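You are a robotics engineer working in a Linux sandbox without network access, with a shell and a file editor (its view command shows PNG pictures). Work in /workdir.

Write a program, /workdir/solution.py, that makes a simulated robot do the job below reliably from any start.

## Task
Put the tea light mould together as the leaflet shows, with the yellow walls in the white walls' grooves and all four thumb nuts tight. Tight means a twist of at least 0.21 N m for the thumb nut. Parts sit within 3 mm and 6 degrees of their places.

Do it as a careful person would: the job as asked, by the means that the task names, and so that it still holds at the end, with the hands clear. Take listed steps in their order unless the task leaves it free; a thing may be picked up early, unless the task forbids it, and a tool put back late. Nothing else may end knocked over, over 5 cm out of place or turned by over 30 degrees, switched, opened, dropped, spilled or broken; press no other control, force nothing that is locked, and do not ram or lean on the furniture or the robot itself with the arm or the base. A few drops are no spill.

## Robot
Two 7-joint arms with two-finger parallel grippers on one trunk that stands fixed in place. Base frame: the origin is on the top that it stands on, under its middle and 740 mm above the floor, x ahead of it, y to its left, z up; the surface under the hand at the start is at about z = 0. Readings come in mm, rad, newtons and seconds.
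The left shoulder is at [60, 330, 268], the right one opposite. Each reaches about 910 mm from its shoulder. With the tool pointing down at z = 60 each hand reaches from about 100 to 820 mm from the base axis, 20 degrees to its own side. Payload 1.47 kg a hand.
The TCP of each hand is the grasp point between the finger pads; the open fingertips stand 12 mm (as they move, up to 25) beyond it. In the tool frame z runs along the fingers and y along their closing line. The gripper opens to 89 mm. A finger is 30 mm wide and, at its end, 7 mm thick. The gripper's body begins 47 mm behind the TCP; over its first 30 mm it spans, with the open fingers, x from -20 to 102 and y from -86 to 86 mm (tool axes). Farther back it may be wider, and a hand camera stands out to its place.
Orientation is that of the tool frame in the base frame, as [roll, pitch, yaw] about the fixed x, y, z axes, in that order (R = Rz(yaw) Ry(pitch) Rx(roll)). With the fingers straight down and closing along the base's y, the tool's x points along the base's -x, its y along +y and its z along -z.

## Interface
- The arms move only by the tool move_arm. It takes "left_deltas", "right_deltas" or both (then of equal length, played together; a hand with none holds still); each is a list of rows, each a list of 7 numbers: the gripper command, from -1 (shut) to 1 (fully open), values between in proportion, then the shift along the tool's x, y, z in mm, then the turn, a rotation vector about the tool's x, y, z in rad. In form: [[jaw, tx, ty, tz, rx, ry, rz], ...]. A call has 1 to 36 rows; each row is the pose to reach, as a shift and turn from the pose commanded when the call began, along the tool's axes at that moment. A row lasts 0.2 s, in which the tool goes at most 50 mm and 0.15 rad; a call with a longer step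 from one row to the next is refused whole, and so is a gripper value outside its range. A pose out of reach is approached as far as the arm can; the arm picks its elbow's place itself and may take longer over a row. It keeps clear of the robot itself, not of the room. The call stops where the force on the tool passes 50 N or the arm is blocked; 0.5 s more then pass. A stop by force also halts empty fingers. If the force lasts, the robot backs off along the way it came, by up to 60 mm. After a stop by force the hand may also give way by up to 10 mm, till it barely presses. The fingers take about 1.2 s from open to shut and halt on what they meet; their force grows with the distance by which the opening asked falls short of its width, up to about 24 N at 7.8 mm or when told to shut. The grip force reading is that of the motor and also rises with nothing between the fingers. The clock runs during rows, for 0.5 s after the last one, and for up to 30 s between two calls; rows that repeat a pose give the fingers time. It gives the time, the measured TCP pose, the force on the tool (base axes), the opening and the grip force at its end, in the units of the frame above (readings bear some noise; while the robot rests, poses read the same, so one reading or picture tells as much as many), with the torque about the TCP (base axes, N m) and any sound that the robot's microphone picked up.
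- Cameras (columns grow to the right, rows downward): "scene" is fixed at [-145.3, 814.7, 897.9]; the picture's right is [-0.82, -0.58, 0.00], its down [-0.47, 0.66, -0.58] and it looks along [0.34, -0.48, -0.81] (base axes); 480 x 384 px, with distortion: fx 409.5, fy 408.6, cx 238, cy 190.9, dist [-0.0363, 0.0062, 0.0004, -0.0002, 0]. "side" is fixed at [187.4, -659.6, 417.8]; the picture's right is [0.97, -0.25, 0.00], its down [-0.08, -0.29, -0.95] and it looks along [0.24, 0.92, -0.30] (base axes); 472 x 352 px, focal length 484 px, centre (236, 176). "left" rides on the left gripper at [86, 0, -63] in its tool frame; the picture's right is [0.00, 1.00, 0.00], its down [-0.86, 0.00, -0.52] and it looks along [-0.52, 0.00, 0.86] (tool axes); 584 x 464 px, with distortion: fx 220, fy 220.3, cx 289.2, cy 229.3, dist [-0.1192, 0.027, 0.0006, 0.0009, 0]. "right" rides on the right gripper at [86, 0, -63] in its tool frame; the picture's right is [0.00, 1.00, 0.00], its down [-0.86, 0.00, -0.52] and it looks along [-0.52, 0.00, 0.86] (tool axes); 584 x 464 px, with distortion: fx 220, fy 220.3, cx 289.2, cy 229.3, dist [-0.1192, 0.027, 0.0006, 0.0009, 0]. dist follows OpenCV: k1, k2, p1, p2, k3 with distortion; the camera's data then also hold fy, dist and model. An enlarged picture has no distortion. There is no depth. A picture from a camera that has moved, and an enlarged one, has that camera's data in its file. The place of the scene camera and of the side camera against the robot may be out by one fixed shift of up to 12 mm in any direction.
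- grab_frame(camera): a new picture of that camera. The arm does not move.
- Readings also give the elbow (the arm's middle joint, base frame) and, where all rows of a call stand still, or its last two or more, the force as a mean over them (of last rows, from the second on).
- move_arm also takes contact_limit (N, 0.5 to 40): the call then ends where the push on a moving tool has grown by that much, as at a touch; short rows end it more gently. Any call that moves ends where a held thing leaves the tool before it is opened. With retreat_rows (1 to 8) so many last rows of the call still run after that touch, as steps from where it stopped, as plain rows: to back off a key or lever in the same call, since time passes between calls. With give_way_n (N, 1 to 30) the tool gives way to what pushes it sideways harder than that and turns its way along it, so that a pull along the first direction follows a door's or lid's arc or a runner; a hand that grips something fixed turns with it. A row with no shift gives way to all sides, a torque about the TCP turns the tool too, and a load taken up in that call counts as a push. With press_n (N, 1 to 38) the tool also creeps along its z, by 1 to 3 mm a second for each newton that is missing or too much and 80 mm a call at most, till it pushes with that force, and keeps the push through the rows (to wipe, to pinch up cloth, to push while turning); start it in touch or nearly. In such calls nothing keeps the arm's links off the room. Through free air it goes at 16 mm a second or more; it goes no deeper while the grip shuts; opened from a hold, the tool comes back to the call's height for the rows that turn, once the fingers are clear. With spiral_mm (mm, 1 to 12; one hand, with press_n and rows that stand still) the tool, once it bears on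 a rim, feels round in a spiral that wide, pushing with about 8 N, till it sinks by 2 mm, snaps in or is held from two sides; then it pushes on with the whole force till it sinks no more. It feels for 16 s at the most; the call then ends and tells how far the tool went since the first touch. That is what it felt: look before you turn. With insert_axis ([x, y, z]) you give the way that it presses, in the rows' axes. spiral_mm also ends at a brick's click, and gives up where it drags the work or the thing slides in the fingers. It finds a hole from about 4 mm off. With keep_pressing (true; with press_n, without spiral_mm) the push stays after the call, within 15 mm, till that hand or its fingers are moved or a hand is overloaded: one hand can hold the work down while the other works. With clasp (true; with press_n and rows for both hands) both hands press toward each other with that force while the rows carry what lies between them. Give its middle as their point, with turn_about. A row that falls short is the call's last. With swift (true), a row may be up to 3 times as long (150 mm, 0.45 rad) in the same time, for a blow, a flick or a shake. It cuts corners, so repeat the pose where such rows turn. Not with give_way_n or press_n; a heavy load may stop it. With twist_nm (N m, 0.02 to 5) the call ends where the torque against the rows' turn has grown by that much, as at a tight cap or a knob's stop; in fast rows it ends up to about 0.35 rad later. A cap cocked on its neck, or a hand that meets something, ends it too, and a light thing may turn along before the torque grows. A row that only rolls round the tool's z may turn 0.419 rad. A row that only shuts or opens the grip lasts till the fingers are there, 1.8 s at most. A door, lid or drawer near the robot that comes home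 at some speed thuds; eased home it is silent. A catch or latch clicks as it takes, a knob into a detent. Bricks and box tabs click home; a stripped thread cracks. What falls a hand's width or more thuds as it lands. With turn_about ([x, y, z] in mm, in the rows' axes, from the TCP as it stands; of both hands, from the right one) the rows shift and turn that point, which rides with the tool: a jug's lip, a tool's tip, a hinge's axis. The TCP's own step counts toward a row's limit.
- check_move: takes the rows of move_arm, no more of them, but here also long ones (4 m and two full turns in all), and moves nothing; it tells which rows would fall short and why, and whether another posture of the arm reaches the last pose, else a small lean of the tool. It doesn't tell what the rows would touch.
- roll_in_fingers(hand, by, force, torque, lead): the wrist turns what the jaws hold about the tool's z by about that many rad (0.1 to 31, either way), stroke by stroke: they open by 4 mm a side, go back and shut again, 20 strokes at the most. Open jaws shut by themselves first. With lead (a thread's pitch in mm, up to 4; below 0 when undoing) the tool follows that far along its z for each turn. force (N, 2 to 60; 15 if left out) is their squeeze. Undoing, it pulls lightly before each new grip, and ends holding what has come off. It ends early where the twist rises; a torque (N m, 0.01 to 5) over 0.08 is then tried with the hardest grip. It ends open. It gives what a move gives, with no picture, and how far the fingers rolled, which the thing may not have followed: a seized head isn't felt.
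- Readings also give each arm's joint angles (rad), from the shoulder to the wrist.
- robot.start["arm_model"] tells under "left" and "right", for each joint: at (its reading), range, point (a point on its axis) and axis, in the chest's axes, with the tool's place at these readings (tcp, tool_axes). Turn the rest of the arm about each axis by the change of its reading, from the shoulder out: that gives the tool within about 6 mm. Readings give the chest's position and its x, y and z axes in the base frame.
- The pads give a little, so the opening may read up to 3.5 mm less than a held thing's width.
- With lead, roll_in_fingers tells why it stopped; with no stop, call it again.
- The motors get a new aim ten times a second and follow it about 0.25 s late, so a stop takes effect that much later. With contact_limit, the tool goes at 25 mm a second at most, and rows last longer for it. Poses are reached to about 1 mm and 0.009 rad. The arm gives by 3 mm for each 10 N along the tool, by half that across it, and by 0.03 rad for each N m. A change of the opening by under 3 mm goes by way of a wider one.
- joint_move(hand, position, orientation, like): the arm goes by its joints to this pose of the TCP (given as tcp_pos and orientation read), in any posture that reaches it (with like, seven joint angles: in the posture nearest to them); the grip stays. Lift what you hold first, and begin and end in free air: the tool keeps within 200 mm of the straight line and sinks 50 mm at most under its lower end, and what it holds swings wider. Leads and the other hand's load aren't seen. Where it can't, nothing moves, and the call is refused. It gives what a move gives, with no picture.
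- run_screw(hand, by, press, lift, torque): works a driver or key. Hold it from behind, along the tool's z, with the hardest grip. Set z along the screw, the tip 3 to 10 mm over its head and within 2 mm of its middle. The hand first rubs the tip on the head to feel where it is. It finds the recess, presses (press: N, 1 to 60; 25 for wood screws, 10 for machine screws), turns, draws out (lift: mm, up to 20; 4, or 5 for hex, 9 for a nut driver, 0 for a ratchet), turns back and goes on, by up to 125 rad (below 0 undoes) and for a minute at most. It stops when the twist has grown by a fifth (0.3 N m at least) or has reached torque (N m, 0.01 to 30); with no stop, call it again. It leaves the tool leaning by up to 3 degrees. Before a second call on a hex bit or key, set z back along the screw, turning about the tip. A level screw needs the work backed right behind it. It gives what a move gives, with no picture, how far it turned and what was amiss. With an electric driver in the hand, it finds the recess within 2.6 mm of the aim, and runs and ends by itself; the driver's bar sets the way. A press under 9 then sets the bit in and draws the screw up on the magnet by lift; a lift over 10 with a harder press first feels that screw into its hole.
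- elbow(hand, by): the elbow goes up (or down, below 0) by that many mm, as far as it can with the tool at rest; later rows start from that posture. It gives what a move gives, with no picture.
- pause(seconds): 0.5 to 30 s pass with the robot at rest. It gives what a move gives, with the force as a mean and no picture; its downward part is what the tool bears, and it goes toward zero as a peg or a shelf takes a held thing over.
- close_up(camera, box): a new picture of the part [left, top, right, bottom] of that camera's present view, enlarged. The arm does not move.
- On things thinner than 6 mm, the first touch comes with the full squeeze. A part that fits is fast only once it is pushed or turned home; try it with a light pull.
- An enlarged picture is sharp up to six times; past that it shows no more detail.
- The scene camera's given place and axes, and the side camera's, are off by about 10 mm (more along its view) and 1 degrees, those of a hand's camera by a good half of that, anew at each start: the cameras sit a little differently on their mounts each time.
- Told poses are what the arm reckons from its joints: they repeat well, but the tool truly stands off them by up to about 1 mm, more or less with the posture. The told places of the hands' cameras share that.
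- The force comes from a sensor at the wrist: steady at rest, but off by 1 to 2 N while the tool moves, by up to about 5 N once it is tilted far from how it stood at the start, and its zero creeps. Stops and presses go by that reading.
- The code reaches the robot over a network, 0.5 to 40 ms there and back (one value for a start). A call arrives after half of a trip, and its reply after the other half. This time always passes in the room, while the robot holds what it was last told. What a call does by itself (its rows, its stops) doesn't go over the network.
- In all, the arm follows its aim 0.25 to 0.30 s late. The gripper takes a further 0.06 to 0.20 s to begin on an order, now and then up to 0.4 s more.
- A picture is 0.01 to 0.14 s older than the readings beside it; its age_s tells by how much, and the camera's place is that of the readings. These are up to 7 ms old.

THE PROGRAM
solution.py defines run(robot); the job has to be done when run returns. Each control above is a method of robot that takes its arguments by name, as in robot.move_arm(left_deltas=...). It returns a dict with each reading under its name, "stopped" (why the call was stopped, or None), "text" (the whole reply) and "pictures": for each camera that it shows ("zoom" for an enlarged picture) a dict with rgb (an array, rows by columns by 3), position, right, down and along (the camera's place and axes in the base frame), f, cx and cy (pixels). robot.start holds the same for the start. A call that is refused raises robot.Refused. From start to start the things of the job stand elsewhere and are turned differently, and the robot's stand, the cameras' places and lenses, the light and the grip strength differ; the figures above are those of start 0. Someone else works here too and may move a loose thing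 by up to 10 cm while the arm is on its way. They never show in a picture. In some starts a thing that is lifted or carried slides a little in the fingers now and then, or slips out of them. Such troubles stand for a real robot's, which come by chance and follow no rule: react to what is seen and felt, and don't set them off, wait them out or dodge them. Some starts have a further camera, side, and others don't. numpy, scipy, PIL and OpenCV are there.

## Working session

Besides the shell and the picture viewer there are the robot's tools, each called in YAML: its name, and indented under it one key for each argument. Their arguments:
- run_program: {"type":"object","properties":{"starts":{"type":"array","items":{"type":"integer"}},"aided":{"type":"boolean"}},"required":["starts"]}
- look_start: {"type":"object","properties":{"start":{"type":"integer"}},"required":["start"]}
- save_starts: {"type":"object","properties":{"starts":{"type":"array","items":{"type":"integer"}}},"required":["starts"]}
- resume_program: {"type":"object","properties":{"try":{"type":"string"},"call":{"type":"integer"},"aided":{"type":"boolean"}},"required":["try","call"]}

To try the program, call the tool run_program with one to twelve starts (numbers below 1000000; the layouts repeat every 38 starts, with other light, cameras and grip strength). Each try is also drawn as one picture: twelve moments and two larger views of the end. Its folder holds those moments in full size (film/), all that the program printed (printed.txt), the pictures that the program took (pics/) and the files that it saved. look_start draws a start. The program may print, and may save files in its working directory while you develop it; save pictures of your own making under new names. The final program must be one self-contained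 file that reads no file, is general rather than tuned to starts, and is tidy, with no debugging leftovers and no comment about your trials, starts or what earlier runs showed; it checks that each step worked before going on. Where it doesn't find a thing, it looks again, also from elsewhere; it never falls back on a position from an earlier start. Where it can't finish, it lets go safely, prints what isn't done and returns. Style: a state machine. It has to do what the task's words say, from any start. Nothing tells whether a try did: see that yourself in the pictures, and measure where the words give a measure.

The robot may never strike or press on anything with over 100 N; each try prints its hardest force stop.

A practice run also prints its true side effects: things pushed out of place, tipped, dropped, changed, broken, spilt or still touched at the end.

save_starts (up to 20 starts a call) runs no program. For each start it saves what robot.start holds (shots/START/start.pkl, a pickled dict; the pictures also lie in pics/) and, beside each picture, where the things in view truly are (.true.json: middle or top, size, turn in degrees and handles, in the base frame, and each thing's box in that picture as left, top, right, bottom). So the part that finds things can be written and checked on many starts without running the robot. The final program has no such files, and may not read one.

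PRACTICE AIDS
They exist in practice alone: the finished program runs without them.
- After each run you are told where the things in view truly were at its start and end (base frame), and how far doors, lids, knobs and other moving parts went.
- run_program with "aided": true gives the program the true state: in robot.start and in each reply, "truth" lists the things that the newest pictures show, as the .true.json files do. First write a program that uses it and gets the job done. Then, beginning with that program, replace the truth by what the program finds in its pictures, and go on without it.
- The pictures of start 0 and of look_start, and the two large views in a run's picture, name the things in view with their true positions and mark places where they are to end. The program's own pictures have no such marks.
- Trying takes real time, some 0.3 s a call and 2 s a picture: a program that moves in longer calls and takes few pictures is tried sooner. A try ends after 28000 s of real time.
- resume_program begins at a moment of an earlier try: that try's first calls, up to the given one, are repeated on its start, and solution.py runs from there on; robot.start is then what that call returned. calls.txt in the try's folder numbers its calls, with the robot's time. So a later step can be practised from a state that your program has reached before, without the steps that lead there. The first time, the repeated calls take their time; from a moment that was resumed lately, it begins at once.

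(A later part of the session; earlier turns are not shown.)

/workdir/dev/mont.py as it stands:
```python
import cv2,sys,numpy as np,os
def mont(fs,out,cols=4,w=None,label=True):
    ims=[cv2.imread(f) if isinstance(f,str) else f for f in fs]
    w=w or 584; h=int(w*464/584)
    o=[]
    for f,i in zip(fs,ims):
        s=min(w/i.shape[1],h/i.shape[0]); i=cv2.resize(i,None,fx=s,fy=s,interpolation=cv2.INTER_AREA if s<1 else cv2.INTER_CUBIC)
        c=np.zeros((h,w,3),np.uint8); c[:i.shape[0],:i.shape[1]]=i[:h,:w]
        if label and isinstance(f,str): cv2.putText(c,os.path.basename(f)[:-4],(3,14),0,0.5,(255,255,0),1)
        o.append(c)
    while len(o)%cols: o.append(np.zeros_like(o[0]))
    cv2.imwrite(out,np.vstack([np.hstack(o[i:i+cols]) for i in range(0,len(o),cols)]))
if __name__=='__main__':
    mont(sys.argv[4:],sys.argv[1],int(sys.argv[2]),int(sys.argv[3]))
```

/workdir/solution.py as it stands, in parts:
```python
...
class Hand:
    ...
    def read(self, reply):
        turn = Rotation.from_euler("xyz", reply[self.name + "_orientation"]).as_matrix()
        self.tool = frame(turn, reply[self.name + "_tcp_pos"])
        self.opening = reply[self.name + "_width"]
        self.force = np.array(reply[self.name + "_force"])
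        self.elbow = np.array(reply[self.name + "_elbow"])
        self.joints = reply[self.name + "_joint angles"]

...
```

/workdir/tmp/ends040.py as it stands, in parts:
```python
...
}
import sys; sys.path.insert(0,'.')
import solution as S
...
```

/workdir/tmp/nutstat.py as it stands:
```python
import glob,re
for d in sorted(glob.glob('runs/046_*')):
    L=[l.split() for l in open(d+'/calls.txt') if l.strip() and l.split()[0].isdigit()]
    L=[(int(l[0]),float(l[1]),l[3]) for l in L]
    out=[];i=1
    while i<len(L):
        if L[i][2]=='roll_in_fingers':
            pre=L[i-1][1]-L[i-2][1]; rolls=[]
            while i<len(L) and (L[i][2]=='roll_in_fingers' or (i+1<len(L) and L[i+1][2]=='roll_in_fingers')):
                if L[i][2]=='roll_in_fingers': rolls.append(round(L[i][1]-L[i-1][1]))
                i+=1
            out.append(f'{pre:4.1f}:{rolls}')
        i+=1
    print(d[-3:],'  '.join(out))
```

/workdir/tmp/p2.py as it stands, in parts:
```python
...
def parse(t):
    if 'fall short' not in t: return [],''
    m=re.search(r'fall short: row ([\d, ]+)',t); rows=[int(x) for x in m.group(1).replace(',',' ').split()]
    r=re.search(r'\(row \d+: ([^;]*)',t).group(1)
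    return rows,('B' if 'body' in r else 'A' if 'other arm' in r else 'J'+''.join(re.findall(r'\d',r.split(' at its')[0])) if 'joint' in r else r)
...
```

run_program:
  starts: [236,237,238,239,240,241,242,243,244,245,246,247]

```text
start 236: the program ran to its end; ended at 1199 s after 390 calls; force stops 0; side effects: none; picture: runs/047_start236/film.png
truly, at the start (base frame, mm): mould plate middle [331.0, 165.0, 39.0], turned -90.0 degrees; mould core middle [174.0, 263.0, 10.0], turned -70.0 degrees; long mould wall middle [278.0, 337.0, 20.0], turned -178.0 degrees; short mould wall middle [481.0, 225.0, 20.0], turned -179.0 degrees; clamp bar middle [316.0, -33.0, 16.0], turned -113.0 degrees; mould core middle [158.0, 110.0, 10.0], turned 84.0 degrees; long mould wall middle [246.0, 475.0, 20.0], turned 3.0 degrees; short mould wall middle [258.0, 413.0, 20.0], turned -138.0 degrees; clamp bar middle [287.0, -101.0, 16.0], turned -113.0 degrees; thumb nut middle [439.0, 100.0, 8.0], turned -18.0 degrees; thumb nut middle [123.0, -16.0, 8.0], turned 129.0 degrees; thumb nut middle [398.0, -199.0, 8.0], turned -59.0 degrees; thumb nut middle [431.0, -51.0, 8.0], turned -71.0 degrees; mould leaflet middle [615.0, 201.0, 133.0], turned -87.0 degrees; clamp bar rest middle [302.0, -67.0, 6.0], turned -113.0 degrees
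truly, at the end (base frame, mm): mould plate middle [330.0, 165.0, 39.0], turned -90.0 degrees; mould core middle [330.0, 132.0, 30.0], turned -41.0 degrees; long mould wall middle [369.0, 165.0, 40.0], turned 90.0 degrees; short mould wall middle [330.0, 241.0, 40.0], turned -90.0 degrees; clamp bar middle [330.0, 74.0, 64.0], turned -90.0 degrees; mould core middle [330.0, 199.0, 30.0], turned 129.0 degrees; long mould wall middle [292.0, 165.0, 40.0], turned -90.0 degrees; short mould wall middle [329.0, 88.0, 40.0], turned -90.0 degrees; clamp bar middle [331.0, 257.0, 64.0], turned -90.0 degrees; thumb nut middle [368.0, 73.0, 75.0], turned -83.0 degrees; thumb nut middle [293.0, 258.0, 75.0], turned 70.0 degrees; thumb nut middle [369.0, 257.0, 75.0], turned -53.0 degrees; thumb nut middle [292.0, 74.0, 75.0], turned -122.0 degrees; stud holder middle [346.0, -783.0, 6.0], turned -90.0 degrees
The mould is put together and all four nuts are tight.

start 237: the program ran to its end; ended at 1409 s after 510 calls; force stops 0; side effects: none; picture: runs/047_start237/film.png
truly, at the start (base frame, mm): mould plate middle [290.0, 80.0, 39.0], turned 1.0 degrees; mould core middle [201.0, -60.0, 10.0], turned -61.0 degrees; long mould wall middle [276.0, 192.0, 20.0], turned 178.0 degrees; short mould wall middle [521.0, 291.0, 20.0], turned -56.0 degrees; clamp bar middle [147.0, -168.0, 16.0], turned -99.0 degrees; mould core middle [298.0, -155.0, 10.0], turned -68.0 degrees; long mould wall middle [273.0, 265.0, 20.0], turned -14.0 degrees; short mould wall middle [427.0, 349.0, 20.0], turned 63.0 degrees; clamp bar middle [136.0, -241.0, 16.0], turned -99.0 degrees; thumb nut middle [309.0, -265.0, 8.0], turned 92.0 degrees; thumb nut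 middle [414.0, -243.0, 8.0], turned -165.0 degrees; thumb nut middle [377.0, -137.0, 8.0], turned 6.0 degrees; thumb nut middle [393.0, -306.0, 8.0], turned 25.0 degrees; mould leaflet middle [555.0, 34.0, 133.0], turned -90.0 degrees; clamp bar rest middle [141.0, -205.0, 6.0], turned -99.0 degrees; resin clock face middle [286.0, -500.0, 46.0], turned -65.0 degrees
truly, at the end (base frame, mm): mould plate middle [288.0, 77.0, 39.0], turned 1.0 degrees; mould core middle [255.0, 77.0, 30.0], turned -61.0 degrees; long mould wall middle [288.0, 115.0, 40.0], turned -179.0 degrees; short mould wall middle [365.0, 78.0, 40.0], turned -178.0 degrees; clamp bar middle [197.0, 74.0, 64.0], turned -179.0 degrees; mould core middle [323.0, 78.0, 30.0], turned -37.0 degrees; long mould wall middle [290.0, 39.0, 40.0], turned 2.0 degrees; short mould wall middle [213.0, 74.0, 40.0], turned 2.0 degrees; clamp bar middle [381.0, 79.0, 64.0], turned -178.0 degrees; thumb nut middle [197.0, 37.0, 75.0], turned 101.0 degrees; thumb nut middle [380.0, 117.0, 75.0], turned -163.0 degrees; thumb nut middle [381.0, 41.0, 75.0], turned -31.0 degrees; thumb nut middle [196.0, 113.0, 75.0], turned 53.0 degrees; resin clock face middle [286.0, -500.0, 46.0], turned -65.0 degrees
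Setback in set_down: the arm was stopped in row 6 (left hand): the held thing left the tool; the commanded pose is now the measured one
Setback in grasp: the thumb nut is no longer between the fingers
The mould is put together and all four nuts are tight.

start 238: the program ran to its end; ended at 1292 s after 436 calls; force stops 0; side effects: none; picture: runs/047_start238/film.png
truly, at the start (base frame, mm): mould plate middle [315.0, 89.0, 39.0], turned -90.0 degrees; mould core middle [179.0, 34.0, 10.0], turned -121.0 degrees; long mould wall middle [478.0, 318.0, 20.0], turned 100.0 degrees; short mould wall middle [184.0, 248.0, 20.0], turned 137.0 degrees; clamp bar middle [263.0, -214.0, 16.0], turned -110.0 degrees; mould core middle [417.0, -126.0, 10.0], turned -67.0 degrees; long mould wall middle [215.0, 432.0, 20.0], turned -5.0 degrees; short mould wall middle [319.0, 311.0, 20.0], turned -16.0 degrees; clamp bar middle [237.0, -284.0, 16.0], turned -110.0 degrees; thumb nut middle [373.0, -231.0, 8.0], turned -33.0 degrees; thumb nut middle [446.0, -254.0, 8.0], turned 171.0 degrees; thumb nut middle [439.0, -10.0, 8.0], turned 76.0 degrees; thumb nut middle [240.0, -114.0, 8.0], turned 42.0 degrees; mould leaflet middle [629.0, 78.0, 133.0], turned -89.0 degrees; clamp bar rest middle [250.0, -249.0, 6.0], turned -110.0 degrees
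truly, at the end (base frame, mm): mould plate middle [313.0, 88.0, 39.0], turned -91.0 degrees; mould core middle [313.0, 54.0, 30.0], turned -107.0 degrees; long mould wall middle [351.0, 87.0, 40.0], turned 90.0 degrees; short mould wall middle [312.0, 11.0, 40.0], turned 90.0 degrees; clamp bar middle [312.0, -4.0, 64.0], turned -91.0 degrees; mould core middle [313.0, 122.0, 30.0], turned -67.0 degrees; long mould wall middle [275.0, 87.0, 40.0], turned -91.0 degrees; short mould wall middle [313.0, 163.0, 40.0], turned -90.0 degrees; clamp bar middle [314.0, 180.0, 64.0], turned -91.0 degrees; thumb nut middle [352.0, 179.0, 75.0], turned -33.0 degrees; thumb nut middle [276.0, 180.0, 75.0], turned -173.0 degrees; thumb nut middle [350.0, -5.0, 75.0], turned 26.0 degrees; thumb nut middle [274.0, -4.0, 75.0], turned 7.0 degrees; resin clock face middle [336.0, -450.0, 46.0], turned -65.0 degrees
Setback in verify: the clamp bar is not seen where it was left
The mould is put together and all four nuts are tight.

start 239: the program ran to its end; ended at 1245 s after 437 calls; force stops 0; side effects: none; picture: runs/047_start239/film.png
truly, at the start (base frame, mm): mould plate middle [372.0, 80.0, 39.0], turned -90.0 degrees; mould core middle [445.0, -154.0, 10.0], turned -32.0 degrees; long mould wall middle [408.0, 413.0, 20.0], turned 180.0 degrees; short mould wall middle [224.0, 172.0, 20.0], turned -87.0 degrees; clamp bar middle [259.0, -209.0, 16.0], turned -101.0 degrees; mould core middle [171.0, -2.0, 10.0], turned -75.0 degrees; long mould wall middle [272.0, 326.0, 20.0], turned 1.0 degrees; short mould wall middle [432.0, 359.0, 20.0], turned 61.0 degrees; clamp bar middle [244.0, -282.0, 16.0], turned -101.0 degrees; thumb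 nut middle [454.0, -88.0, 8.0], turned 144.0 degrees; thumb nut middle [96.0, -14.0, 8.0], turned 92.0 degrees; thumb nut middle [384.0, -178.0, 8.0], turned 1.0 degrees; thumb nut middle [286.0, -80.0, 8.0], turned -177.0 degrees; mould leaflet middle [619.0, 70.0, 133.0], turned -87.0 degrees; clamp bar rest middle [252.0, -245.0, 6.0], turned -101.0 degrees
truly, at the end (base frame, mm): mould plate middle [371.0, 80.0, 39.0], turned -90.0 degrees; mould core middle [372.0, 114.0, 30.0], turned -32.0 degrees; long mould wall middle [409.0, 79.0, 40.0], turned 90.0 degrees; short mould wall middle [370.0, 3.0, 40.0], turned -90.0 degrees; clamp bar middle [370.0, -11.0, 64.0], turned -91.0 degrees; mould core middle [371.0, 46.0, 30.0], turned -61.0 degrees; long mould wall middle [332.0, 80.0, 40.0], turned -90.0 degrees; short mould wall middle [370.0, 156.0, 40.0], turned 90.0 degrees; clamp bar middle [372.0, 173.0, 64.0], turned 90.0 degrees; thumb nut middle [408.0, -12.0, 75.0], turned 99.0 degrees; thumb nut middle [409.0, 172.0, 75.0], turned 34.0 degrees; thumb nut middle [333.0, 172.0, 75.0], turned -7.0 degrees; thumb nut middle [332.0, -12.0, 75.0], turned 150.0 degrees; resin clock face middle [336.0, -450.0, 46.0], turned -65.0 degrees
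The mould is put together and all four nuts are tight.

start 240: the program ran to its end; ended at 1242 s after 454 calls; force stops 0; side effects: none; picture: runs/047_start240/film.png
truly, at the start (base frame, mm): mould plate middle [236.0, 426.0, 39.0], turned -86.0 degrees; mould core middle [372.0, 453.0, 10.0], turned 75.0 degrees; long mould wall middle [315.0, 592.0, 20.0], turned -176.0 degrees; short mould wall middle [42.0, 497.0, 20.0], turned -164.0 degrees; clamp bar middle [141.0, 221.0, 16.0], turned -113.0 degrees; mould core middle [297.0, 199.0, 10.0], turned -105.0 degrees; long mould wall middle [136.0, 682.0, 20.0], turned 16.0 degrees; short mould wall middle [333.0, 721.0, 20.0], turned 132.0 degrees; clamp bar middle [112.0, 153.0, 16.0], turned -113.0 degrees; thumb nut middle [397.0, -31.0, 8.0], turned -110.0 degrees; thumb nut middle [353.0, 385.0, 8.0], turned 43.0 degrees; thumb nut middle [321.0, 262.0, 8.0], turned -113.0 degrees; thumb nut middle [409.0, 302.0, 8.0], turned 166.0 degrees; resin clock face middle [286.0, -100.0, 46.0], turned -65.0 degrees; clock face block middle [286.0, -100.0, 20.0], turned -90.0 degrees; mould leaflet middle [549.0, 389.0, 133.0], turned -90.0 degrees
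truly, at the end (base frame, mm): mould plate middle [236.0, 426.0, 39.0], turned -86.0 degrees; mould core middle [233.0, 459.0, 30.0], turned 79.0 degrees; long mould wall middle [275.0, 428.0, 40.0], turned 94.0 degrees; short mould wall middle [242.0, 350.0, 40.0], turned 94.0 degrees; clamp bar middle [230.0, 518.0, 64.0], turned -86.0 degrees; mould core middle [238.0, 392.0, 30.0], turned -71.0 degrees; long mould wall middle [198.0, 423.0, 40.0], turned -86.0 degrees; short mould wall middle [230.0, 502.0, 40.0], turned 94.0 degrees; clamp bar middle [243.0, 335.0, 64.0], turned -86.0 degrees; thumb nut middle [205.0, 331.0, 75.0], turned -150.0 degrees; thumb nut middle [281.0, 337.0, 75.0], turned -17.0 degrees; thumb nut middle [267.0, 520.0, 75.0], turned -94.0 degrees; thumb nut middle [192.0, 515.0, 75.0], turned -138.0 degrees; clock movement middle [220.0, -655.0, 27.0], turned -90.0 degrees; stud holder middle [296.0, -533.0, 6.0], turned -90.0 degrees; clock hand holder middle [371.0, -655.0, 10.0], turned -90.0 degrees
Setback in grasp: the thumb nut is no longer between the fingers
Setback in align: the plate is not where it was
The mould is put together and all four nuts are tight.

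start 241: the program ran to its end; ended at 1213 s after 496 calls; force stops 0; side effects: none; picture: runs/047_start241/film.png
truly, at the start (base frame, mm): mould plate middle [337.0, 119.0, 39.0], turned -87.0 degrees; mould core middle [266.0, -71.0, 10.0], turned -64.0 degrees; long mould wall middle [186.0, 293.0, 20.0], turned -95.0 degrees; short mould wall middle [268.0, 313.0, 20.0], turned -58.0 degrees; clamp bar middle [314.0, -193.0, 16.0], turned -58.0 degrees; mould core middle [188.0, -35.0, 10.0], turned -19.0 degrees; long mould wall middle [470.0, 227.0, 20.0], turned -90.0 degrees; short mould wall middle [372.0, 409.0, 20.0], turned -113.0 degrees; clamp bar middle [353.0, -256.0, 16.0], turned -58.0 degrees; thumb nut middle [411.0, -57.0, 8.0], turned 35.0 degrees; thumb nut middle [136.0, -169.0, 8.0], turned 134.0 degrees; thumb nut middle [332.0, -51.0, 8.0], turned -118.0 degrees; thumb nut middle [184.0, 96.0, 8.0], turned -3.0 degrees; mould leaflet middle [627.0, 41.0, 133.0], turned -89.0 degrees; clamp bar rest middle [333.0, -224.0, 6.0], turned -58.0 degrees
truly, at the end (base frame, mm): mould plate middle [335.0, 119.0, 39.0], turned -87.0 degrees; mould core middle [336.0, 85.0, 30.0], turned -46.0 degrees; long mould wall middle [373.0, 120.0, 40.0], turned 93.0 degrees; short mould wall middle [338.0, 42.0, 40.0], turned -88.0 degrees; clamp bar middle [339.0, 27.0, 64.0], turned -87.0 degrees; mould core middle [333.0, 153.0, 30.0], turned -1.0 degrees; long mould wall middle [296.0, 117.0, 40.0], turned -87.0 degrees; short mould wall middle [330.0, 195.0, 40.0], turned -88.0 degrees; clamp bar middle [331.0, 210.0, 64.0], turned -88.0 degrees; thumb nut middle [377.0, 29.0, 75.0], turned -8.0 degrees;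 thumb nut middle [368.0, 212.0, 75.0], turned 76.0 degrees; thumb nut middle [301.0, 25.0, 75.0], turned -163.0 degrees; thumb nut middle [293.0, 209.0, 75.0], turned -10.0 degrees; resin clock face middle [336.0, -450.0, 46.0], turned -65.0 degrees
The mould is put together and all four nuts are tight.

start 242: the program ran to its end; ended at 1320 s after 460 calls; force stops 0; side effects: none; picture: runs/047_start242/film.png
truly, at the start (base frame, mm): mould plate middle [353.0, 120.0, 39.0], turned 174.0 degrees; mould core middle [174.0, 34.0, 10.0], turned -22.0 degrees; long mould wall middle [325.0, 247.0, 20.0], turned -179.0 degrees; short mould wall middle [230.0, 370.0, 20.0], turned -65.0 degrees; clamp bar middle [281.0, -231.0, 16.0], turned -98.0 degrees; mould core middle [451.0, -224.0, 10.0], turned -166.0 degrees; long mould wall middle [277.0, 298.0, 20.0], turned -1.0 degrees; short mould wall middle [319.0, 410.0, 20.0], turned 173.0 degrees; clamp bar middle [271.0, -304.0, 16.0], turned -98.0 degrees; thumb nut middle [443.0, -92.0, 8.0], turned -32.0 degrees; thumb nut middle [159.0, -43.0, 8.0], turned -164.0 degrees; thumb nut middle [549.0, -339.0, 8.0], turned 8.0 degrees; thumb nut middle [167.0, -99.0, 8.0], turned 56.0 degrees; mould leaflet middle [630.0, 65.0, 133.0], turned -90.0 degrees
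truly, at the end (base frame, mm): mould plate middle [352.0, 115.0, 39.0], turned 172.0 degrees; mould core middle [319.0, 119.0, 30.0], turned 15.0 degrees; long mould wall middle [358.0, 152.0, 40.0], turned 172.0 degrees; short mould wall middle [428.0, 104.0, 40.0], turned 172.0 degrees; clamp bar middle [261.0, 128.0, 64.0], turned -8.0 degrees; mould core middle [385.0, 110.0, 30.0], turned -141.0 degrees; long mould wall middle [348.0, 76.0, 40.0], turned -8.0 degrees; short mould wall middle [277.0, 125.0, 40.0], turned -8.0 degrees; clamp bar middle [443.0, 103.0, 64.0], turned -7.0 degrees; thumb nut middle [438.0, 65.0, 75.0], turned -68.0 degrees; thumb nut middle [256.0, 89.0, 75.0], turned 174.0 degrees; thumb nut middle [448.0, 140.0, 75.0], turned 28.0 degrees; thumb nut middle [266.0, 164.0, 75.0], turned 49.0 degrees; resin clock face middle [336.0, -450.0, 46.0], turned -65.0 degrees
Setback in grasp: the mould core is no longer between the fingers
The mould is put together and all four nuts are tight.

start 243: the program ran to its end; ended at 1380 s after 481 calls; force stops 1, the hardest at 55 N; side effects: none; picture: runs/047_start243/film.png
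truly, at the start (base frame, mm): mould plate middle [323.0, 39.0, 39.0], turned -93.0 degrees; mould core middle [125.0, 136.0, 10.0], turned 93.0 degrees; long mould wall middle [351.0, 239.0, 20.0], turned 180.0 degrees; short mould wall middle [529.0, 391.0, 20.0], turned 174.0 degrees; clamp bar middle [314.0, -208.0, 16.0], turned -60.0 degrees; mould core middle [117.0, -9.0, 10.0], turned -92.0 degrees; long mould wall middle [352.0, 360.0, 20.0], turned -128.0 degrees; short mould wall middle [451.0, 164.0, 20.0], turned 20.0 degrees; clamp bar middle [351.0, -272.0, 16.0], turned -60.0 degrees; thumb nut middle [369.0, -354.0, 8.0], turned -66.0 degrees; thumb nut middle [129.0, -138.0, 8.0], turned 173.0 degrees; thumb nut middle [446.0, -110.0, 8.0], turned -2.0 degrees; thumb nut middle [209.0, -244.0, 8.0], turned -14.0 degrees; mould leaflet middle [605.0, 105.0, 133.0], turned -84.0 degrees; clamp bar rest middle [332.0, -240.0, 6.0], turned -60.0 degrees; resin clock face middle [336.0, -450.0, 46.0], turned -65.0 degrees
truly, at the end (base frame, mm): mould plate middle [312.0, 32.0, 39.0], turned -96.0 degrees; mould core middle [315.0, 65.0, 30.0], turned 117.0 degrees; long mould wall middle [351.0, 28.0, 40.0], turned 84.0 degrees; short mould wall middle [304.0, -44.0, 40.0], turned 84.0 degrees; clamp bar middle [302.0, -60.0, 64.0], turned -96.0 degrees; mould core middle [309.0, -2.0, 30.0], turned -128.0 degrees; long mould wall middle [274.0, 35.0, 40.0], turned -96.0 degrees; short mould wall middle [321.0, 107.0, 40.0], turned 84.0 degrees; clamp bar middle [322.0, 123.0, 64.0], turned -96.0 degrees; thumb nut middle [360.0, 119.0, 75.0], turned 127.0 degrees; thumb nut middle [265.0, -56.0, 75.0], turned 106.0 degrees; thumb nut middle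 [341.0, -64.0, 75.0], turned -40.0 degrees; thumb nut middle [284.0, 127.0, 75.0], turned -22.0 degrees; resin clock face middle [336.0, -450.0, 46.0], turned -65.0 degrees
Setback in insert: the thumb nut stopped -3.4 mm over its seat
Setback in reconsider: the thumb nut had to be let go
The mould is put together and all four nuts are tight.

start 244: the program ran to its end; ended at 1374 s after 517 calls; force stops 0; side effects: none; picture: runs/047_start244/film.png
truly, at the start (base frame, mm): mould plate middle [287.0, 30.0, 39.0], turned -94.0 degrees; mould core middle [356.0, -156.0, 10.0], turned -120.0 degrees; long mould wall middle [288.0, 213.0, 20.0], turned -167.0 degrees; short mould wall middle [128.0, 19.0, 20.0], turned 22.0 degrees; clamp bar middle [274.0, -254.0, 16.0], turned -87.0 degrees; mould core middle [81.0, -59.0, 10.0], turned -124.0 degrees; long mould wall middle [337.0, 364.0, 20.0], turned -1.0 degrees; short mould wall middle [238.0, 302.0, 20.0], turned -133.0 degrees; clamp bar middle [278.0, -328.0, 16.0], turned -87.0 degrees; thumb nut middle [204.0, -182.0, 8.0], turned 154.0 degrees; thumb nut middle [369.0, -307.0, 8.0], turned -85.0 degrees; thumb nut middle [11.0, -182.0, 8.0], turned 156.0 degrees; thumb nut middle [405.0, 60.0, 8.0], turned 66.0 degrees; mould leaflet middle [557.0, -1.0, 133.0], turned -95.0 degrees; clamp bar rest middle [276.0, -291.0, 6.0], turned -87.0 degrees
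truly, at the end (base frame, mm): mould plate middle [285.0, 31.0, 39.0], turned -94.0 degrees; mould core middle [282.0, -3.0, 30.0], turned -138.0 degrees; long mould wall middle [324.0, 29.0, 40.0], turned 86.0 degrees; short mould wall middle [280.0, -45.0, 40.0], turned 86.0 degrees; clamp bar middle [279.0, -61.0, 64.0], turned -94.0 degrees; mould core middle [288.0, 65.0, 30.0], turned -144.0 degrees; long mould wall middle [247.0, 34.0, 40.0], turned -94.0 degrees; short mould wall middle [290.0, 107.0, 40.0], turned -94.0 degrees; clamp bar middle [292.0, 122.0, 64.0], turned -94.0 degrees; thumb nut middle [241.0, -58.0, 75.0], turned 119.0 degrees; thumb nut middle [317.0, -64.0, 75.0], turned -93.0 degrees; thumb nut middle [254.0, 125.0, 75.0], turned -66.0 degrees; thumb nut middle [329.0, 120.0, 75.0], turned 38.0 degrees; resin clock face middle [286.0, -500.0, 46.0], turned -65.0 degrees; clock face block middle [286.0, -500.0, 20.0], turned -90.0 degrees
Setback in grasp: the mould core is no longer between the fingers
Setback in verify: the clamp bar is not seen where it was left
Setback in set_down: the thumb nut is not seen as it should be in the fingers
Setback in recover: the arm was stopped in row 1 (right hand): the held thing left the tool; the commanded pose is now the measured one
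The mould is put together and all four nuts are tight.

start 245: the program ran to its end; ended at 1227 s after 413 calls; force stops 0; side effects: none; picture: runs/047_start245/film.png
truly, at the start (base frame, mm): mould plate middle [264.0, 110.0, 39.0], turned -94.0 degrees; mould core middle [420.0, 9.0, 10.0], turned -107.0 degrees; long mould wall middle [84.0, 160.0, 20.0], turned 49.0 degrees; short mould wall middle [260.0, 300.0, 20.0], turned -10.0 degrees; clamp bar middle [270.0, -67.0, 16.0], turned -74.0 degrees; mould core middle [395.0, -64.0, 10.0], turned 79.0 degrees; long mould wall middle [302.0, 464.0, 20.0], turned 8.0 degrees; short mould wall middle [408.0, 261.0, 20.0], turned 59.0 degrees; clamp bar middle [290.0, -138.0, 16.0], turned -74.0 degrees; thumb nut middle [396.0, 133.0, 8.0], turned 2.0 degrees; thumb nut middle [82.0, -43.0, 8.0], turned 1.0 degrees; thumb nut middle [260.0, -224.0, 8.0], turned 65.0 degrees; thumb nut middle [398.0, -239.0, 8.0], turned 60.0 degrees; mould leaflet middle [582.0, 119.0, 133.0], turned -90.0 degrees; clamp bar rest middle [280.0, -103.0, 6.0], turned -74.0 degrees
truly, at the end (base frame, mm): mould plate middle [264.0, 111.0, 39.0], turned -94.0 degrees; mould core middle [261.0, 77.0, 30.0], turned -126.0 degrees; long mould wall middle [302.0, 107.0, 40.0], turned 86.0 degrees; short mould wall middle [257.0, 35.0, 40.0], turned -95.0 degrees; clamp bar middle [257.0, 20.0, 64.0], turned -94.0 degrees; mould core middle [267.0, 145.0, 30.0], turned 74.0 degrees; long mould wall middle [225.0, 114.0, 40.0], turned -94.0 degrees; short mould wall middle [269.0, 187.0, 40.0], turned 85.0 degrees; clamp bar middle [271.0, 202.0, 64.0], turned -95.0 degrees; thumb nut middle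 [309.0, 199.0, 75.0], turned -49.0 degrees; thumb nut middle [233.0, 205.0, 75.0], turned 48.0 degrees; thumb nut middle [219.0, 22.0, 75.0], turned 14.0 degrees; thumb nut middle [295.0, 16.0, 75.0], turned 12.0 degrees; resin clock face middle [286.0, -400.0, 46.0], turned -65.0 degrees; stud holder middle [296.0, -833.0, 6.0], turned -90.0 degrees
The mould is put together and all four nuts are tight.

start 246: the program ran to its end; ended at 1291 s after 449 calls; force stops 0; side effects: none; picture: runs/047_start246/film.png
truly, at the start (base frame, mm): mould plate middle [331.0, 65.0, 39.0], turned -90.0 degrees; mould core middle [211.0, 5.0, 10.0], turned -128.0 degrees; long mould wall middle [324.0, 225.0, 20.0], turned -178.0 degrees; short mould wall middle [355.0, 380.0, 20.0], turned 116.0 degrees; clamp bar middle [230.0, -195.0, 16.0], turned -117.0 degrees; mould core middle [407.0, -178.0, 10.0], turned -28.0 degrees; long mould wall middle [380.0, 300.0, 20.0], turned 10.0 degrees; short mould wall middle [216.0, 350.0, 20.0], turned 110.0 degrees; clamp bar middle [197.0, -261.0, 16.0], turned -117.0 degrees; thumb nut middle [315.0, -101.0, 8.0], turned -85.0 degrees; thumb nut middle [432.0, -96.0, 8.0], turned 7.0 degrees; thumb nut middle [419.0, -337.0, 8.0], turned -55.0 degrees; thumb nut middle [457.0, -1.0, 8.0], turned -85.0 degrees; mould leaflet middle [630.0, 65.0, 133.0], turned -90.0 degrees; clamp bar rest middle [214.0, -228.0, 6.0], turned -117.0 degrees
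truly, at the end (base frame, mm): mould plate middle [328.0, 65.0, 39.0], turned -91.0 degrees; mould core middle [327.0, 31.0, 30.0], turned -99.0 degrees; long mould wall middle [366.0, 63.0, 40.0], turned 89.0 degrees; short mould wall middle [329.0, 141.0, 40.0], turned 89.0 degrees; clamp bar middle [327.0, -27.0, 64.0], turned -91.0 degrees; mould core middle [328.0, 99.0, 30.0], turned -29.0 degrees; long mould wall middle [289.0, 65.0, 40.0], turned -91.0 degrees; short mould wall middle [326.0, -12.0, 40.0], turned 89.0 degrees; clamp bar middle [329.0, 157.0, 64.0], turned 89.0 degrees; thumb nut middle [289.0, -27.0, 75.0], turned -130.0 degrees; thumb nut middle [365.0, -28.0, 75.0], turned -39.0 degrees; thumb nut middle [292.0, 157.0, 75.0], turned -73.0 degrees; thumb nut middle [368.0, 156.0, 75.0], turned -119.0 degrees; resin clock face middle [336.0, -450.0, 46.0], turned -65.0 degrees
Setback in approach: the arm cannot get there
The mould is put together and all four nuts are tight.

start 247: the program ran to its end; ended at 1305 s after 438 calls; force stops 0; side effects: none; picture: runs/047_start247/film.png
truly, at the start (base frame, mm): mould plate middle [337.0, 30.0, 39.0], turned -89.0 degrees; mould core middle [200.0, 58.0, 10.0], turned 59.0 degrees; long mould wall middle [213.0, 243.0, 20.0], turned 19.0 degrees; short mould wall middle [410.0, 220.0, 20.0], turned -37.0 degrees; clamp bar middle [326.0, -161.0, 16.0], turned -109.0 degrees; mould core middle [447.0, -228.0, 10.0], turned 110.0 degrees; long mould wall middle [458.0, 388.0, 20.0], turned -179.0 degrees; short mould wall middle [180.0, 378.0, 20.0], turned 110.0 degrees; clamp bar middle [303.0, -231.0, 16.0], turned -109.0 degrees; thumb nut middle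 [327.0, -321.0, 8.0], turned 55.0 degrees; thumb nut middle [180.0, -90.0, 8.0], turned 123.0 degrees; thumb nut middle [537.0, -347.0, 8.0], turned -136.0 degrees; thumb nut middle [441.0, -152.0, 8.0], turned -58.0 degrees; mould leaflet middle [614.0, 65.0, 133.0], turned -90.0 degrees; clamp bar rest middle [315.0, -196.0, 6.0], turned -109.0 degrees; resin clock face middle [336.0, -450.0, 46.0], turned -65.0 degrees
truly, at the end (base frame, mm): mould plate middle [336.0, 29.0, 39.0], turned -90.0 degrees; mould core middle [337.0, -5.0, 30.0], turned 61.0 degrees; long mould wall middle [298.0, 28.0, 40.0], turned -89.0 degrees; short mould wall middle [335.0, 105.0, 40.0], turned -90.0 degrees; clamp bar middle [336.0, -63.0, 64.0], turned -90.0 degrees; mould core middle [336.0, 63.0, 30.0], turned 156.0 degrees; long mould wall middle [374.0, 28.0, 40.0], turned 91.0 degrees; short mould wall middle [337.0, -48.0, 40.0], turned 90.0 degrees; clamp bar middle [335.0, 121.0, 64.0], turned -90.0 degrees; thumb nut middle [297.0, 121.0, 75.0], turned -20.0 degrees; thumb nut middle [298.0, -63.0, 75.0], turned 100.0 degrees; thumb nut middle [373.0, 121.0, 75.0], turned -122.0 degrees; thumb nut middle [374.0, -63.0, 75.0], turned -96.0 degrees; resin clock face middle [336.0, -450.0, 46.0], turned -65.0 degrees
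Setback in align: the arm was stopped in row 1 (left hand): the held thing left the tool; the commanded pose is now the measured one
The mould is put together and all four nuts are tight.
```

```bash
cd /workdir; python3 - <<'EOF'
s=open('tmp/ends040.py').read()
i=s.index('E={'); j=s.index('import sys')
E='''E={
236:"330 165 39 -90;330 132 30 0;369 165 40 90;330 241 40 -90;330 74 64 -90;330 199 30 0;292 165 40 -90;329 88 40 -90;331 257 64 -90;368 73 75 0;293 258 75 0;369 257 75 0;292 74 75 0",
237:"288 77 39 1;255 77 30 0;288 115 40 -179;365 78 40 -178;197 74 64 -179;323 78 30 0;290 39 40 2;213 74 40 2;381 79 64 -178;197 37 75 0;380 117 75 0;381 41 75 0;196 113 75 0",
238:"313 88 39 -91;313 54 30 0;351 87 40 90;312 11 40 90;312 -4 64 -91;313 122 30 0;275 87 40 -91;313 163 40 -90;314 180 64 -91;352 179 75 0;276 180 75 0;350 -5 75 0;274 -4 75 0",
239:"371 80 39 -90;372 114 30 0;409 79 40 90;370 3 40 -90;370 -11 64 -91;371 46 30 0;332 80 40 -90;370 156 40 90;372 173 64 90;408 -12 75 0;409 172 75 0;333 172 75 0;332 -12 75 0",
240:"236 426 39 -86;233 459 30 0;275 428 40 94;242 350 40 94;230 518 64 -86;238 392 30 0;198 423 40 -86;230 502 40 94;243 335 64 -86;205 331 75 0;281 337 75 0;267 520 75 0;192 515 75 0",
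241:"335 119 39 -87;336 85 30 0;373 120 40 93;338 42 40 -88;339 27 64 -87;333 153 30 0;296 117 40 -87;330 195 40 -88;331 210 64 -88;377 29 75 0;368 212 75 0;301 25 75 0;293 209 75 0",
242:"352 115 39 172;319 119 30 0;358 152 40 172;428 104 40 172;261 128 64 -8;385 110 30 0;348 76 40 -8;277 125 40 -8;443 103 64 -7;438 65 75 0;256 89 75 0;448 140 75 0;266 164 75 0",
243:"312 32 39 -96;315 65 30 0;351 28 40 84;304 -44 40 84;302 -60 64 -96;309 -2 30 0;274 35 40 -96;321 107 40 84;322 123 64 -96;360 119 75 0;265 -56 75 0;341 -64 75 0;284 127 75 0",
244:"285 31 39 -94;282 -3 30 0;324 29 40 86;280 -45 40 86;279 -61 64 -94;288 65 30 0;247 34 40 -94;290 107 40 -94;292 122 64 -94;241 -58 75 0;317 -64 75 0;254 125 75 0;329 120 75 0",
245:"264 111 39 -94;261 77 30 0;302 107 40 86;257 35 40 -95;257 20 64 -94;267 145 30 0;225 114 40 -94;269 187 40 85;271 202 64 -95;309 199 75 0;233 205 75 0;219 22 75 0;295 16 75 0",
246:"328 65 39 -91;327 31 30 0;366 63 40 89;329 141 40 89;327 -27 64 -91;328 99 30 0;289 65 40 -91;326 -12 40 89;329 157 64 89;289 -27 75 0;365 -28 75 0;292 157 75 0;368 156 75 0",
247:"336 29 39 -90;337 -5 30 0;298 28 40 -89;335 105 40 -90;336 -63 64 -90;336 63 30 0;374 28 40 91;337 -48 40 90;335 121 64 -90;297 121 75 0;298 -63 75 0;373 121 75 0;374 -63 75 0",
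}
'''
open('tmp/ends047.py','w').write(s[:i]+E+s[j:])
EOF
python3 tmp/ends047.py | tail -12; sed -i "s#runs/046_#runs/047_#" tmp/nutstat.py; python3 tmp/nutstat.py; fs=""; for s in $(seq 236 247); do f=$(ls runs/047_start$s/pics/*_zoom.png | tail -1); cp $f tmp/last_$s.png; fs="$fs tmp/last_$s.png"; done; python3 dev/mont.py tmp/last047.png 4 440 $fs; cmp solution.py runs/047_start247/solution.py && echo same; awk 'NR>255 {printf "%s:%s:%s  ", $1,$2,$4} NR>255&&NR%7==0{print ""}' runs/047_start243/calls.txt; ls runs/047_start243/pics/*.png | tail -42 | xargs -n1 basename | tr '\n' ' '
```

```text
236 worst offset 1.4 mm, worst turn 0 deg seats filled 12 long walls (y, turn) [(39, 180), (-38, 0)]
237 worst offset 2.6 mm, worst turn 1 deg seats filled 12 long walls (y, turn) [(38, 180), (-38, 1)]
238 worst offset 2.4 mm, worst turn 1 deg seats filled 12 long walls (y, turn) [(38, 181), (-38, 0)]
239 worst offset 1.4 mm, worst turn 1 deg seats filled 12 long walls (y, turn) [(38, 180), (-39, 0)]
240 worst offset 1.3 mm, worst turn 0 deg seats filled 12 long walls (y, turn) [(39, 180), (-38, 0)]
241 worst offset 1.3 mm, worst turn 1 deg seats filled 12 long walls (y, turn) [(38, 180), (-39, 0)]
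242 worst offset 1.9 mm, worst turn 1 deg seats filled 12 long walls (y, turn) [(-37, 0), (39, 180)]
243 worst offset 1.8 mm, worst turn 0 deg seats filled 12 long walls (y, turn) [(39, 180), (-38, 0)]
244 worst offset 1.3 mm, worst turn 0 deg seats filled 12 long walls (y, turn) [(39, 180), (-38, 0)]
245 worst offset 1.8 mm, worst turn 1 deg seats filled 12 long walls (y, turn) [(38, 180), (-39, 0)]
246 worst offset 1.3 mm, worst turn 0 deg seats filled 12 long walls (y, turn) [(38, 180), (-39, 0)]
247 worst offset 1.4 mm, worst turn 1 deg seats filled 12 long walls (y, turn) [(-38, 1), (38, 181)]
236  6.3:[64, 65, 17, 12, 13, 13]   1.4:[65, 65, 15, 12, 13, 13]   1.4:[65, 66, 15, 12, 13, 12]   1.3:[65, 76, 14, 13, 13]
237  8.1:[65, 64, 16, 12, 13, 13]   1.4:[65, 65, 13, 13, 12]   6.6:[65, 64, 15, 13, 13]   1.4:[64, 64, 17, 15, 12, 14]
238  7.9:[65, 65, 15, 13, 12]   1.3:[65, 65, 17, 14, 13, 13]   6.8:[69, 66, 38, 13, 13, 13]   1.3:[65, 65, 15, 13, 13]
239  7.2:[65, 65, 13, 13, 13]   1.4:[64, 64, 16, 14, 13, 6]   1.3:[65, 66, 13, 13, 13]   5.6:[64, 65, 17, 15, 12, 13]
240  1.3:[64, 73, 15, 14, 13]   4.8:[64, 83, 14, 13, 6]   1.3:[65, 73, 14, 12, 6]   2.7:[64, 64, 15, 13, 6, 13]
241  7.3:[64, 74, 13, 13, 13]   1.4:[63, 64, 16, 14, 13, 13]   1.3:[65, 65, 16, 13, 13]   1.3:[64, 66, 14, 13, 12]
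242  4.6:[66, 74, 12, 13, 12]   7.5:[65, 67, 15, 12, 6, 6]   1.4:[65, 74, 13, 13, 12]   1.4:[64, 64, 15, 12, 13, 6]
243  2.8:[64, 66, 14, 13, 13]   1.3:[63, 65, 14, 13, 13]   1.4:[63, 65, 13, 12, 13]  16.7:[78, 66, 28, 14, 12, 12]
244  1.3:[66, 68, 13, 13, 13]   1.4:[64, 65, 12, 6, 15]   6.8:[66, 74, 15, 13, 13]   1.4:[64, 66, 14, 13, 13]
245  1.4:[66, 74, 14, 13, 13]   1.3:[66, 66, 17, 14, 14, 13]   1.4:[66, 66, 15, 12, 13, 13]   1.4:[66, 74, 13, 13, 13]
246  1.4:[64, 64, 16, 15, 13, 6]   7.7:[65, 65, 15, 13, 13]   5.6:[63, 64, 16, 13, 13, 13]   1.4:[68, 89, 13, 13, 13]
247  1.3:[64, 64, 17, 12, 6, 13]   7.4:[66, 66, 17, 14, 13, 13]  16.9:[66, 75, 13, 12, 13]   6.9:[66, 67, 16, 13, 12]
same
256:311.9:move_arm  257:311.9:check_move  258:312.9:pause  259:313.0:close_up  
260:313.9:move_arm  261:315.1:move_arm  262:316.1:pause  263:316.2:close_up  264:317.0:move_arm  265:320.2:move_arm  266:321.7:move_arm  
267:323.9:move_arm  268:323.9:close_up  269:335.2:check_move  270:335.3:check_move  271:335.4:check_move  272:337.5:move_arm  273:337.5:check_move  
274:338.6:pause  275:338.6:grab_frame  276:340.8:move_arm  277:344.5:move_arm  278:344.5:grab_frame  279:345.7:move_arm  280:347.7:move_arm  
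281:347.7:check_move  282:349.3:move_arm  283:349.3:check_move  284:350.3:pause  285:350.4:close_up  286:351.3:move_arm  287:352.5:move_arm  
288:353.5:pause  289:353.5:close_up  290:354.4:move_arm  291:356.1:move_arm  292:357.4:move_arm  293:369.3:move_arm  294:370.3:pause  
295:371.1:move_arm  296:371.9:move_arm  297:372.9:move_arm  298:374.3:move_arm  299:375.4:pause  300:376.3:move_arm  301:378.5:move_arm  
302:378.5:check_move  303:382.7:move_arm  304:384.2:move_arm  305:384.4:check_move  306:391.5:move_arm  307:392.6:pause  308:392.6:grab_frame  
309:392.7:check_move  310:395.9:move_arm  311:396.9:pause  312:396.9:grab_frame  313:397.1:check_move  314:400.3:move_arm  315:401.3:pause  
316:401.4:grab_frame  317:401.5:check_move  318:404.6:move_arm  319:405.7:pause  320:405.7:grab_frame  321:411.8:check_move  322:411.9:check_move  
323:415.9:move_arm  324:415.9:check_move  325:416.9:pause  326:416.9:close_up  327:418.5:move_arm  328:421.3:move_arm  329:485.1:roll_in_fingers  
330:490.2:move_arm  331:555.9:roll_in_fingers  332:562.0:move_arm  333:576.2:roll_in_fingers  334:589.3:roll_in_fingers  335:601.9:roll_in_fingers  336:602.6:move_arm  
337:604.7:move_arm  338:604.8:close_up  339:610.2:check_move  340:615.7:move_arm  341:615.8:check_move  342:615.9:check_move  343:616.0:check_move  
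344:620.5:move_arm  345:622.3:elbow  346:625.0:elbow  347:625.1:check_move  348:626.1:pause  349:626.1:grab_frame  350:627.4:move_arm  
351:630.3:move_arm  352:630.4:grab_frame  353:631.8:move_arm  354:633.8:move_arm  355:633.8:check_move  356:635.6:move_arm  357:637.1:elbow  
358:637.2:check_move  359:638.2:pause  360:638.2:close_up  361:639.2:move_arm  362:640.4:move_arm  363:641.4:pause  364:641.4:close_up  
365:642.2:move_arm  366:644.0:move_arm  367:645.3:move_arm  368:708.6:roll_in_fingers  369:713.6:move_arm  370:778.4:roll_in_fingers  371:784.6:move_arm  
372:799.0:roll_in_fingers  373:812.2:roll_in_fingers  374:825.1:roll_in_fingers  375:825.8:move_arm  376:828.0:move_arm  377:828.0:close_up  378:829.6:check_move  
379:833.7:move_arm  380:833.8:check_move  381:833.9:check_move  382:834.0:check_move  383:840.2:move_arm  384:840.2:check_move  385:841.2:pause  
386:841.2:grab_frame  387:842.8:move_arm  388:845.8:move_arm  389:845.8:grab_frame  390:847.2:move_arm  391:849.2:move_arm  392:849.2:check_move  
393:852.0:move_arm  394:852.0:check_move  395:853.1:pause  396:853.1:close_up  397:854.1:move_arm  398:855.2:move_arm  399:856.2:pause  
400:856.3:close_up  401:857.1:move_arm  402:859.0:move_arm  403:860.4:move_arm  404:923.6:roll_in_fingers  405:928.8:move_arm  406:994.1:roll_in_fingers  
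407:1000.4:move_arm  408:1013.5:roll_in_fingers  409:1025.8:roll_in_fingers  410:1038.5:roll_in_fingers  411:1039.5:move_arm  412:1041.6:move_arm  413:1041.6:close_up  
414:1071.7:check_move  415:1076.6:move_arm  416:1076.8:check_move  417:1077.1:check_move  418:1077.2:check_move  419:1080.3:move_arm  420:1081.7:elbow  
421:1081.7:check_move  422:1083.3:move_arm  423:1084.3:pause  424:1084.3:grab_frame  425:1085.5:move_arm  426:1088.3:move_arm  427:1088.3:grab_frame  
428:1089.7:move_arm  429:1092.5:move_arm  430:1094.0:move_arm  431:1094.4:check_move  432:1100.7:move_arm  433:1102.6:elbow  434:1102.6:check_move  
435:1103.7:pause  436:1103.7:close_up  437:1105.5:move_arm  438:1108.3:move_arm  439:1109.4:move_arm  440:1111.6:move_arm  441:1111.6:grab_frame  
442:1113.0:check_move  443:1113.1:check_move  444:1113.2:check_move  445:1117.1:move_arm  446:1118.4:elbow  447:1118.5:check_move  448:1119.5:pause  
449:1119.5:grab_frame  450:1120.8:move_arm  451:1123.6:move_arm  452:1123.6:grab_frame  453:1125.0:move_arm  454:1127.0:move_arm  455:1127.1:check_move  
456:1129.4:move_arm  457:1129.4:check_move  458:1130.5:pause  459:1130.5:close_up  460:1131.5:move_arm  461:1132.7:move_arm  462:1133.7:pause  
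463:1133.7:close_up  464:1134.6:move_arm  465:1136.2:move_arm  466:1137.6:move_arm  467:1154.3:move_arm  468:1232.7:roll_in_fingers  469:1234.7:move_arm  
470:1301.2:roll_in_fingers  471:1303.2:move_arm  472:1330.7:roll_in_fingers  473:1333.5:move_arm  474:1347.3:roll_in_fingers  475:1359.8:roll_in_fingers  476:1372.3:roll_in_fingers  
477:1373.3:move_arm  478:1375.5:move_arm  479:1375.5:close_up  480:1375.8:check_move  481:1380.4:move_arm  240_zoom.png 244_zoom.png 250_zoom.png 258_zoom.png 263_zoom.png 267_zoom.png 271_zoom.png 275_zoom.png 281_right.png 284_right.png 292_zoom.png 296_zoom.png 301_zoom.png 309_right.png 312_right.png 319_zoom.png 324_zoom.png 345_left.png 349_left.png 353_left.png 357_left.png 364_zoom.png 379_zoom.png 391_right.png 394_right.png 402_zoom.png 406_zoom.png 422_zoom.png 431_left.png 434_left.png 441_zoom.png 445_zoom.png 460_zoom.png 472_right.png 475_right.png 484_zoom.png 489_right.png 497_right.png 500_right.png 508_zoom.png 512_zoom.png 531_zoom.png 
```

View /workdir/tmp/last047.png

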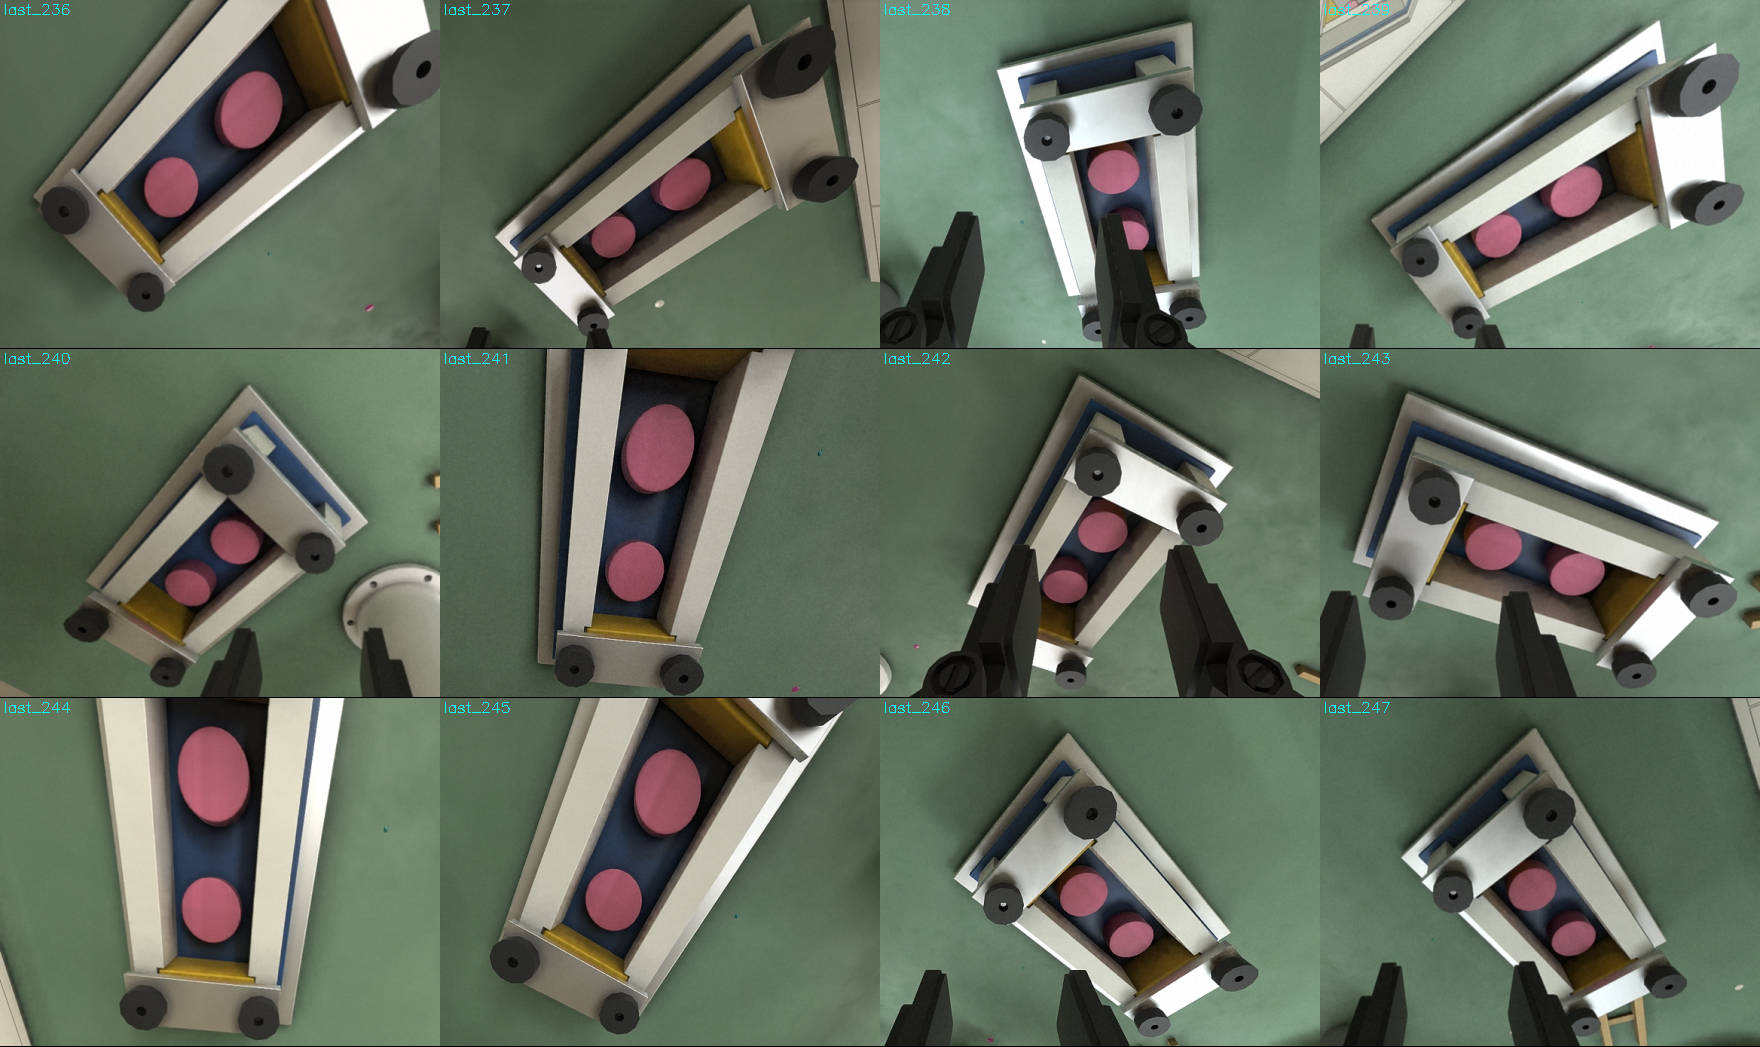

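```bash
cd /workdir; P=runs/047_start243/pics; python3 dev/mont.py tmp/s243.png 4 440 $P/319_zoom.png $P/324_zoom.png $P/345_left.png $P/364_zoom.png $P/379_zoom.png $P/460_zoom.png $P/472_right.png $P/512_zoom.png; grep -c "" solution.py; grep -n -i "debug\|start [0-9]\|trial\|TODO\|imwrite\|pickle" solution.py; python3 -c "import ast;ast.parse(open('solution.py').read());print('ok')"
```

```text
2574
662:                trials = step + size * shrink * np.vstack([0 * step, rng.normal(size=(300, len(step)))])
663:                scores = agreement(trials, reach * shrink / 5)[0].max(axis=2).mean(axis=1)
664:                step = trials[np.argmax(scores - 0.004 * np.sum((start + trials) ** 2, axis=1))]
ok
```

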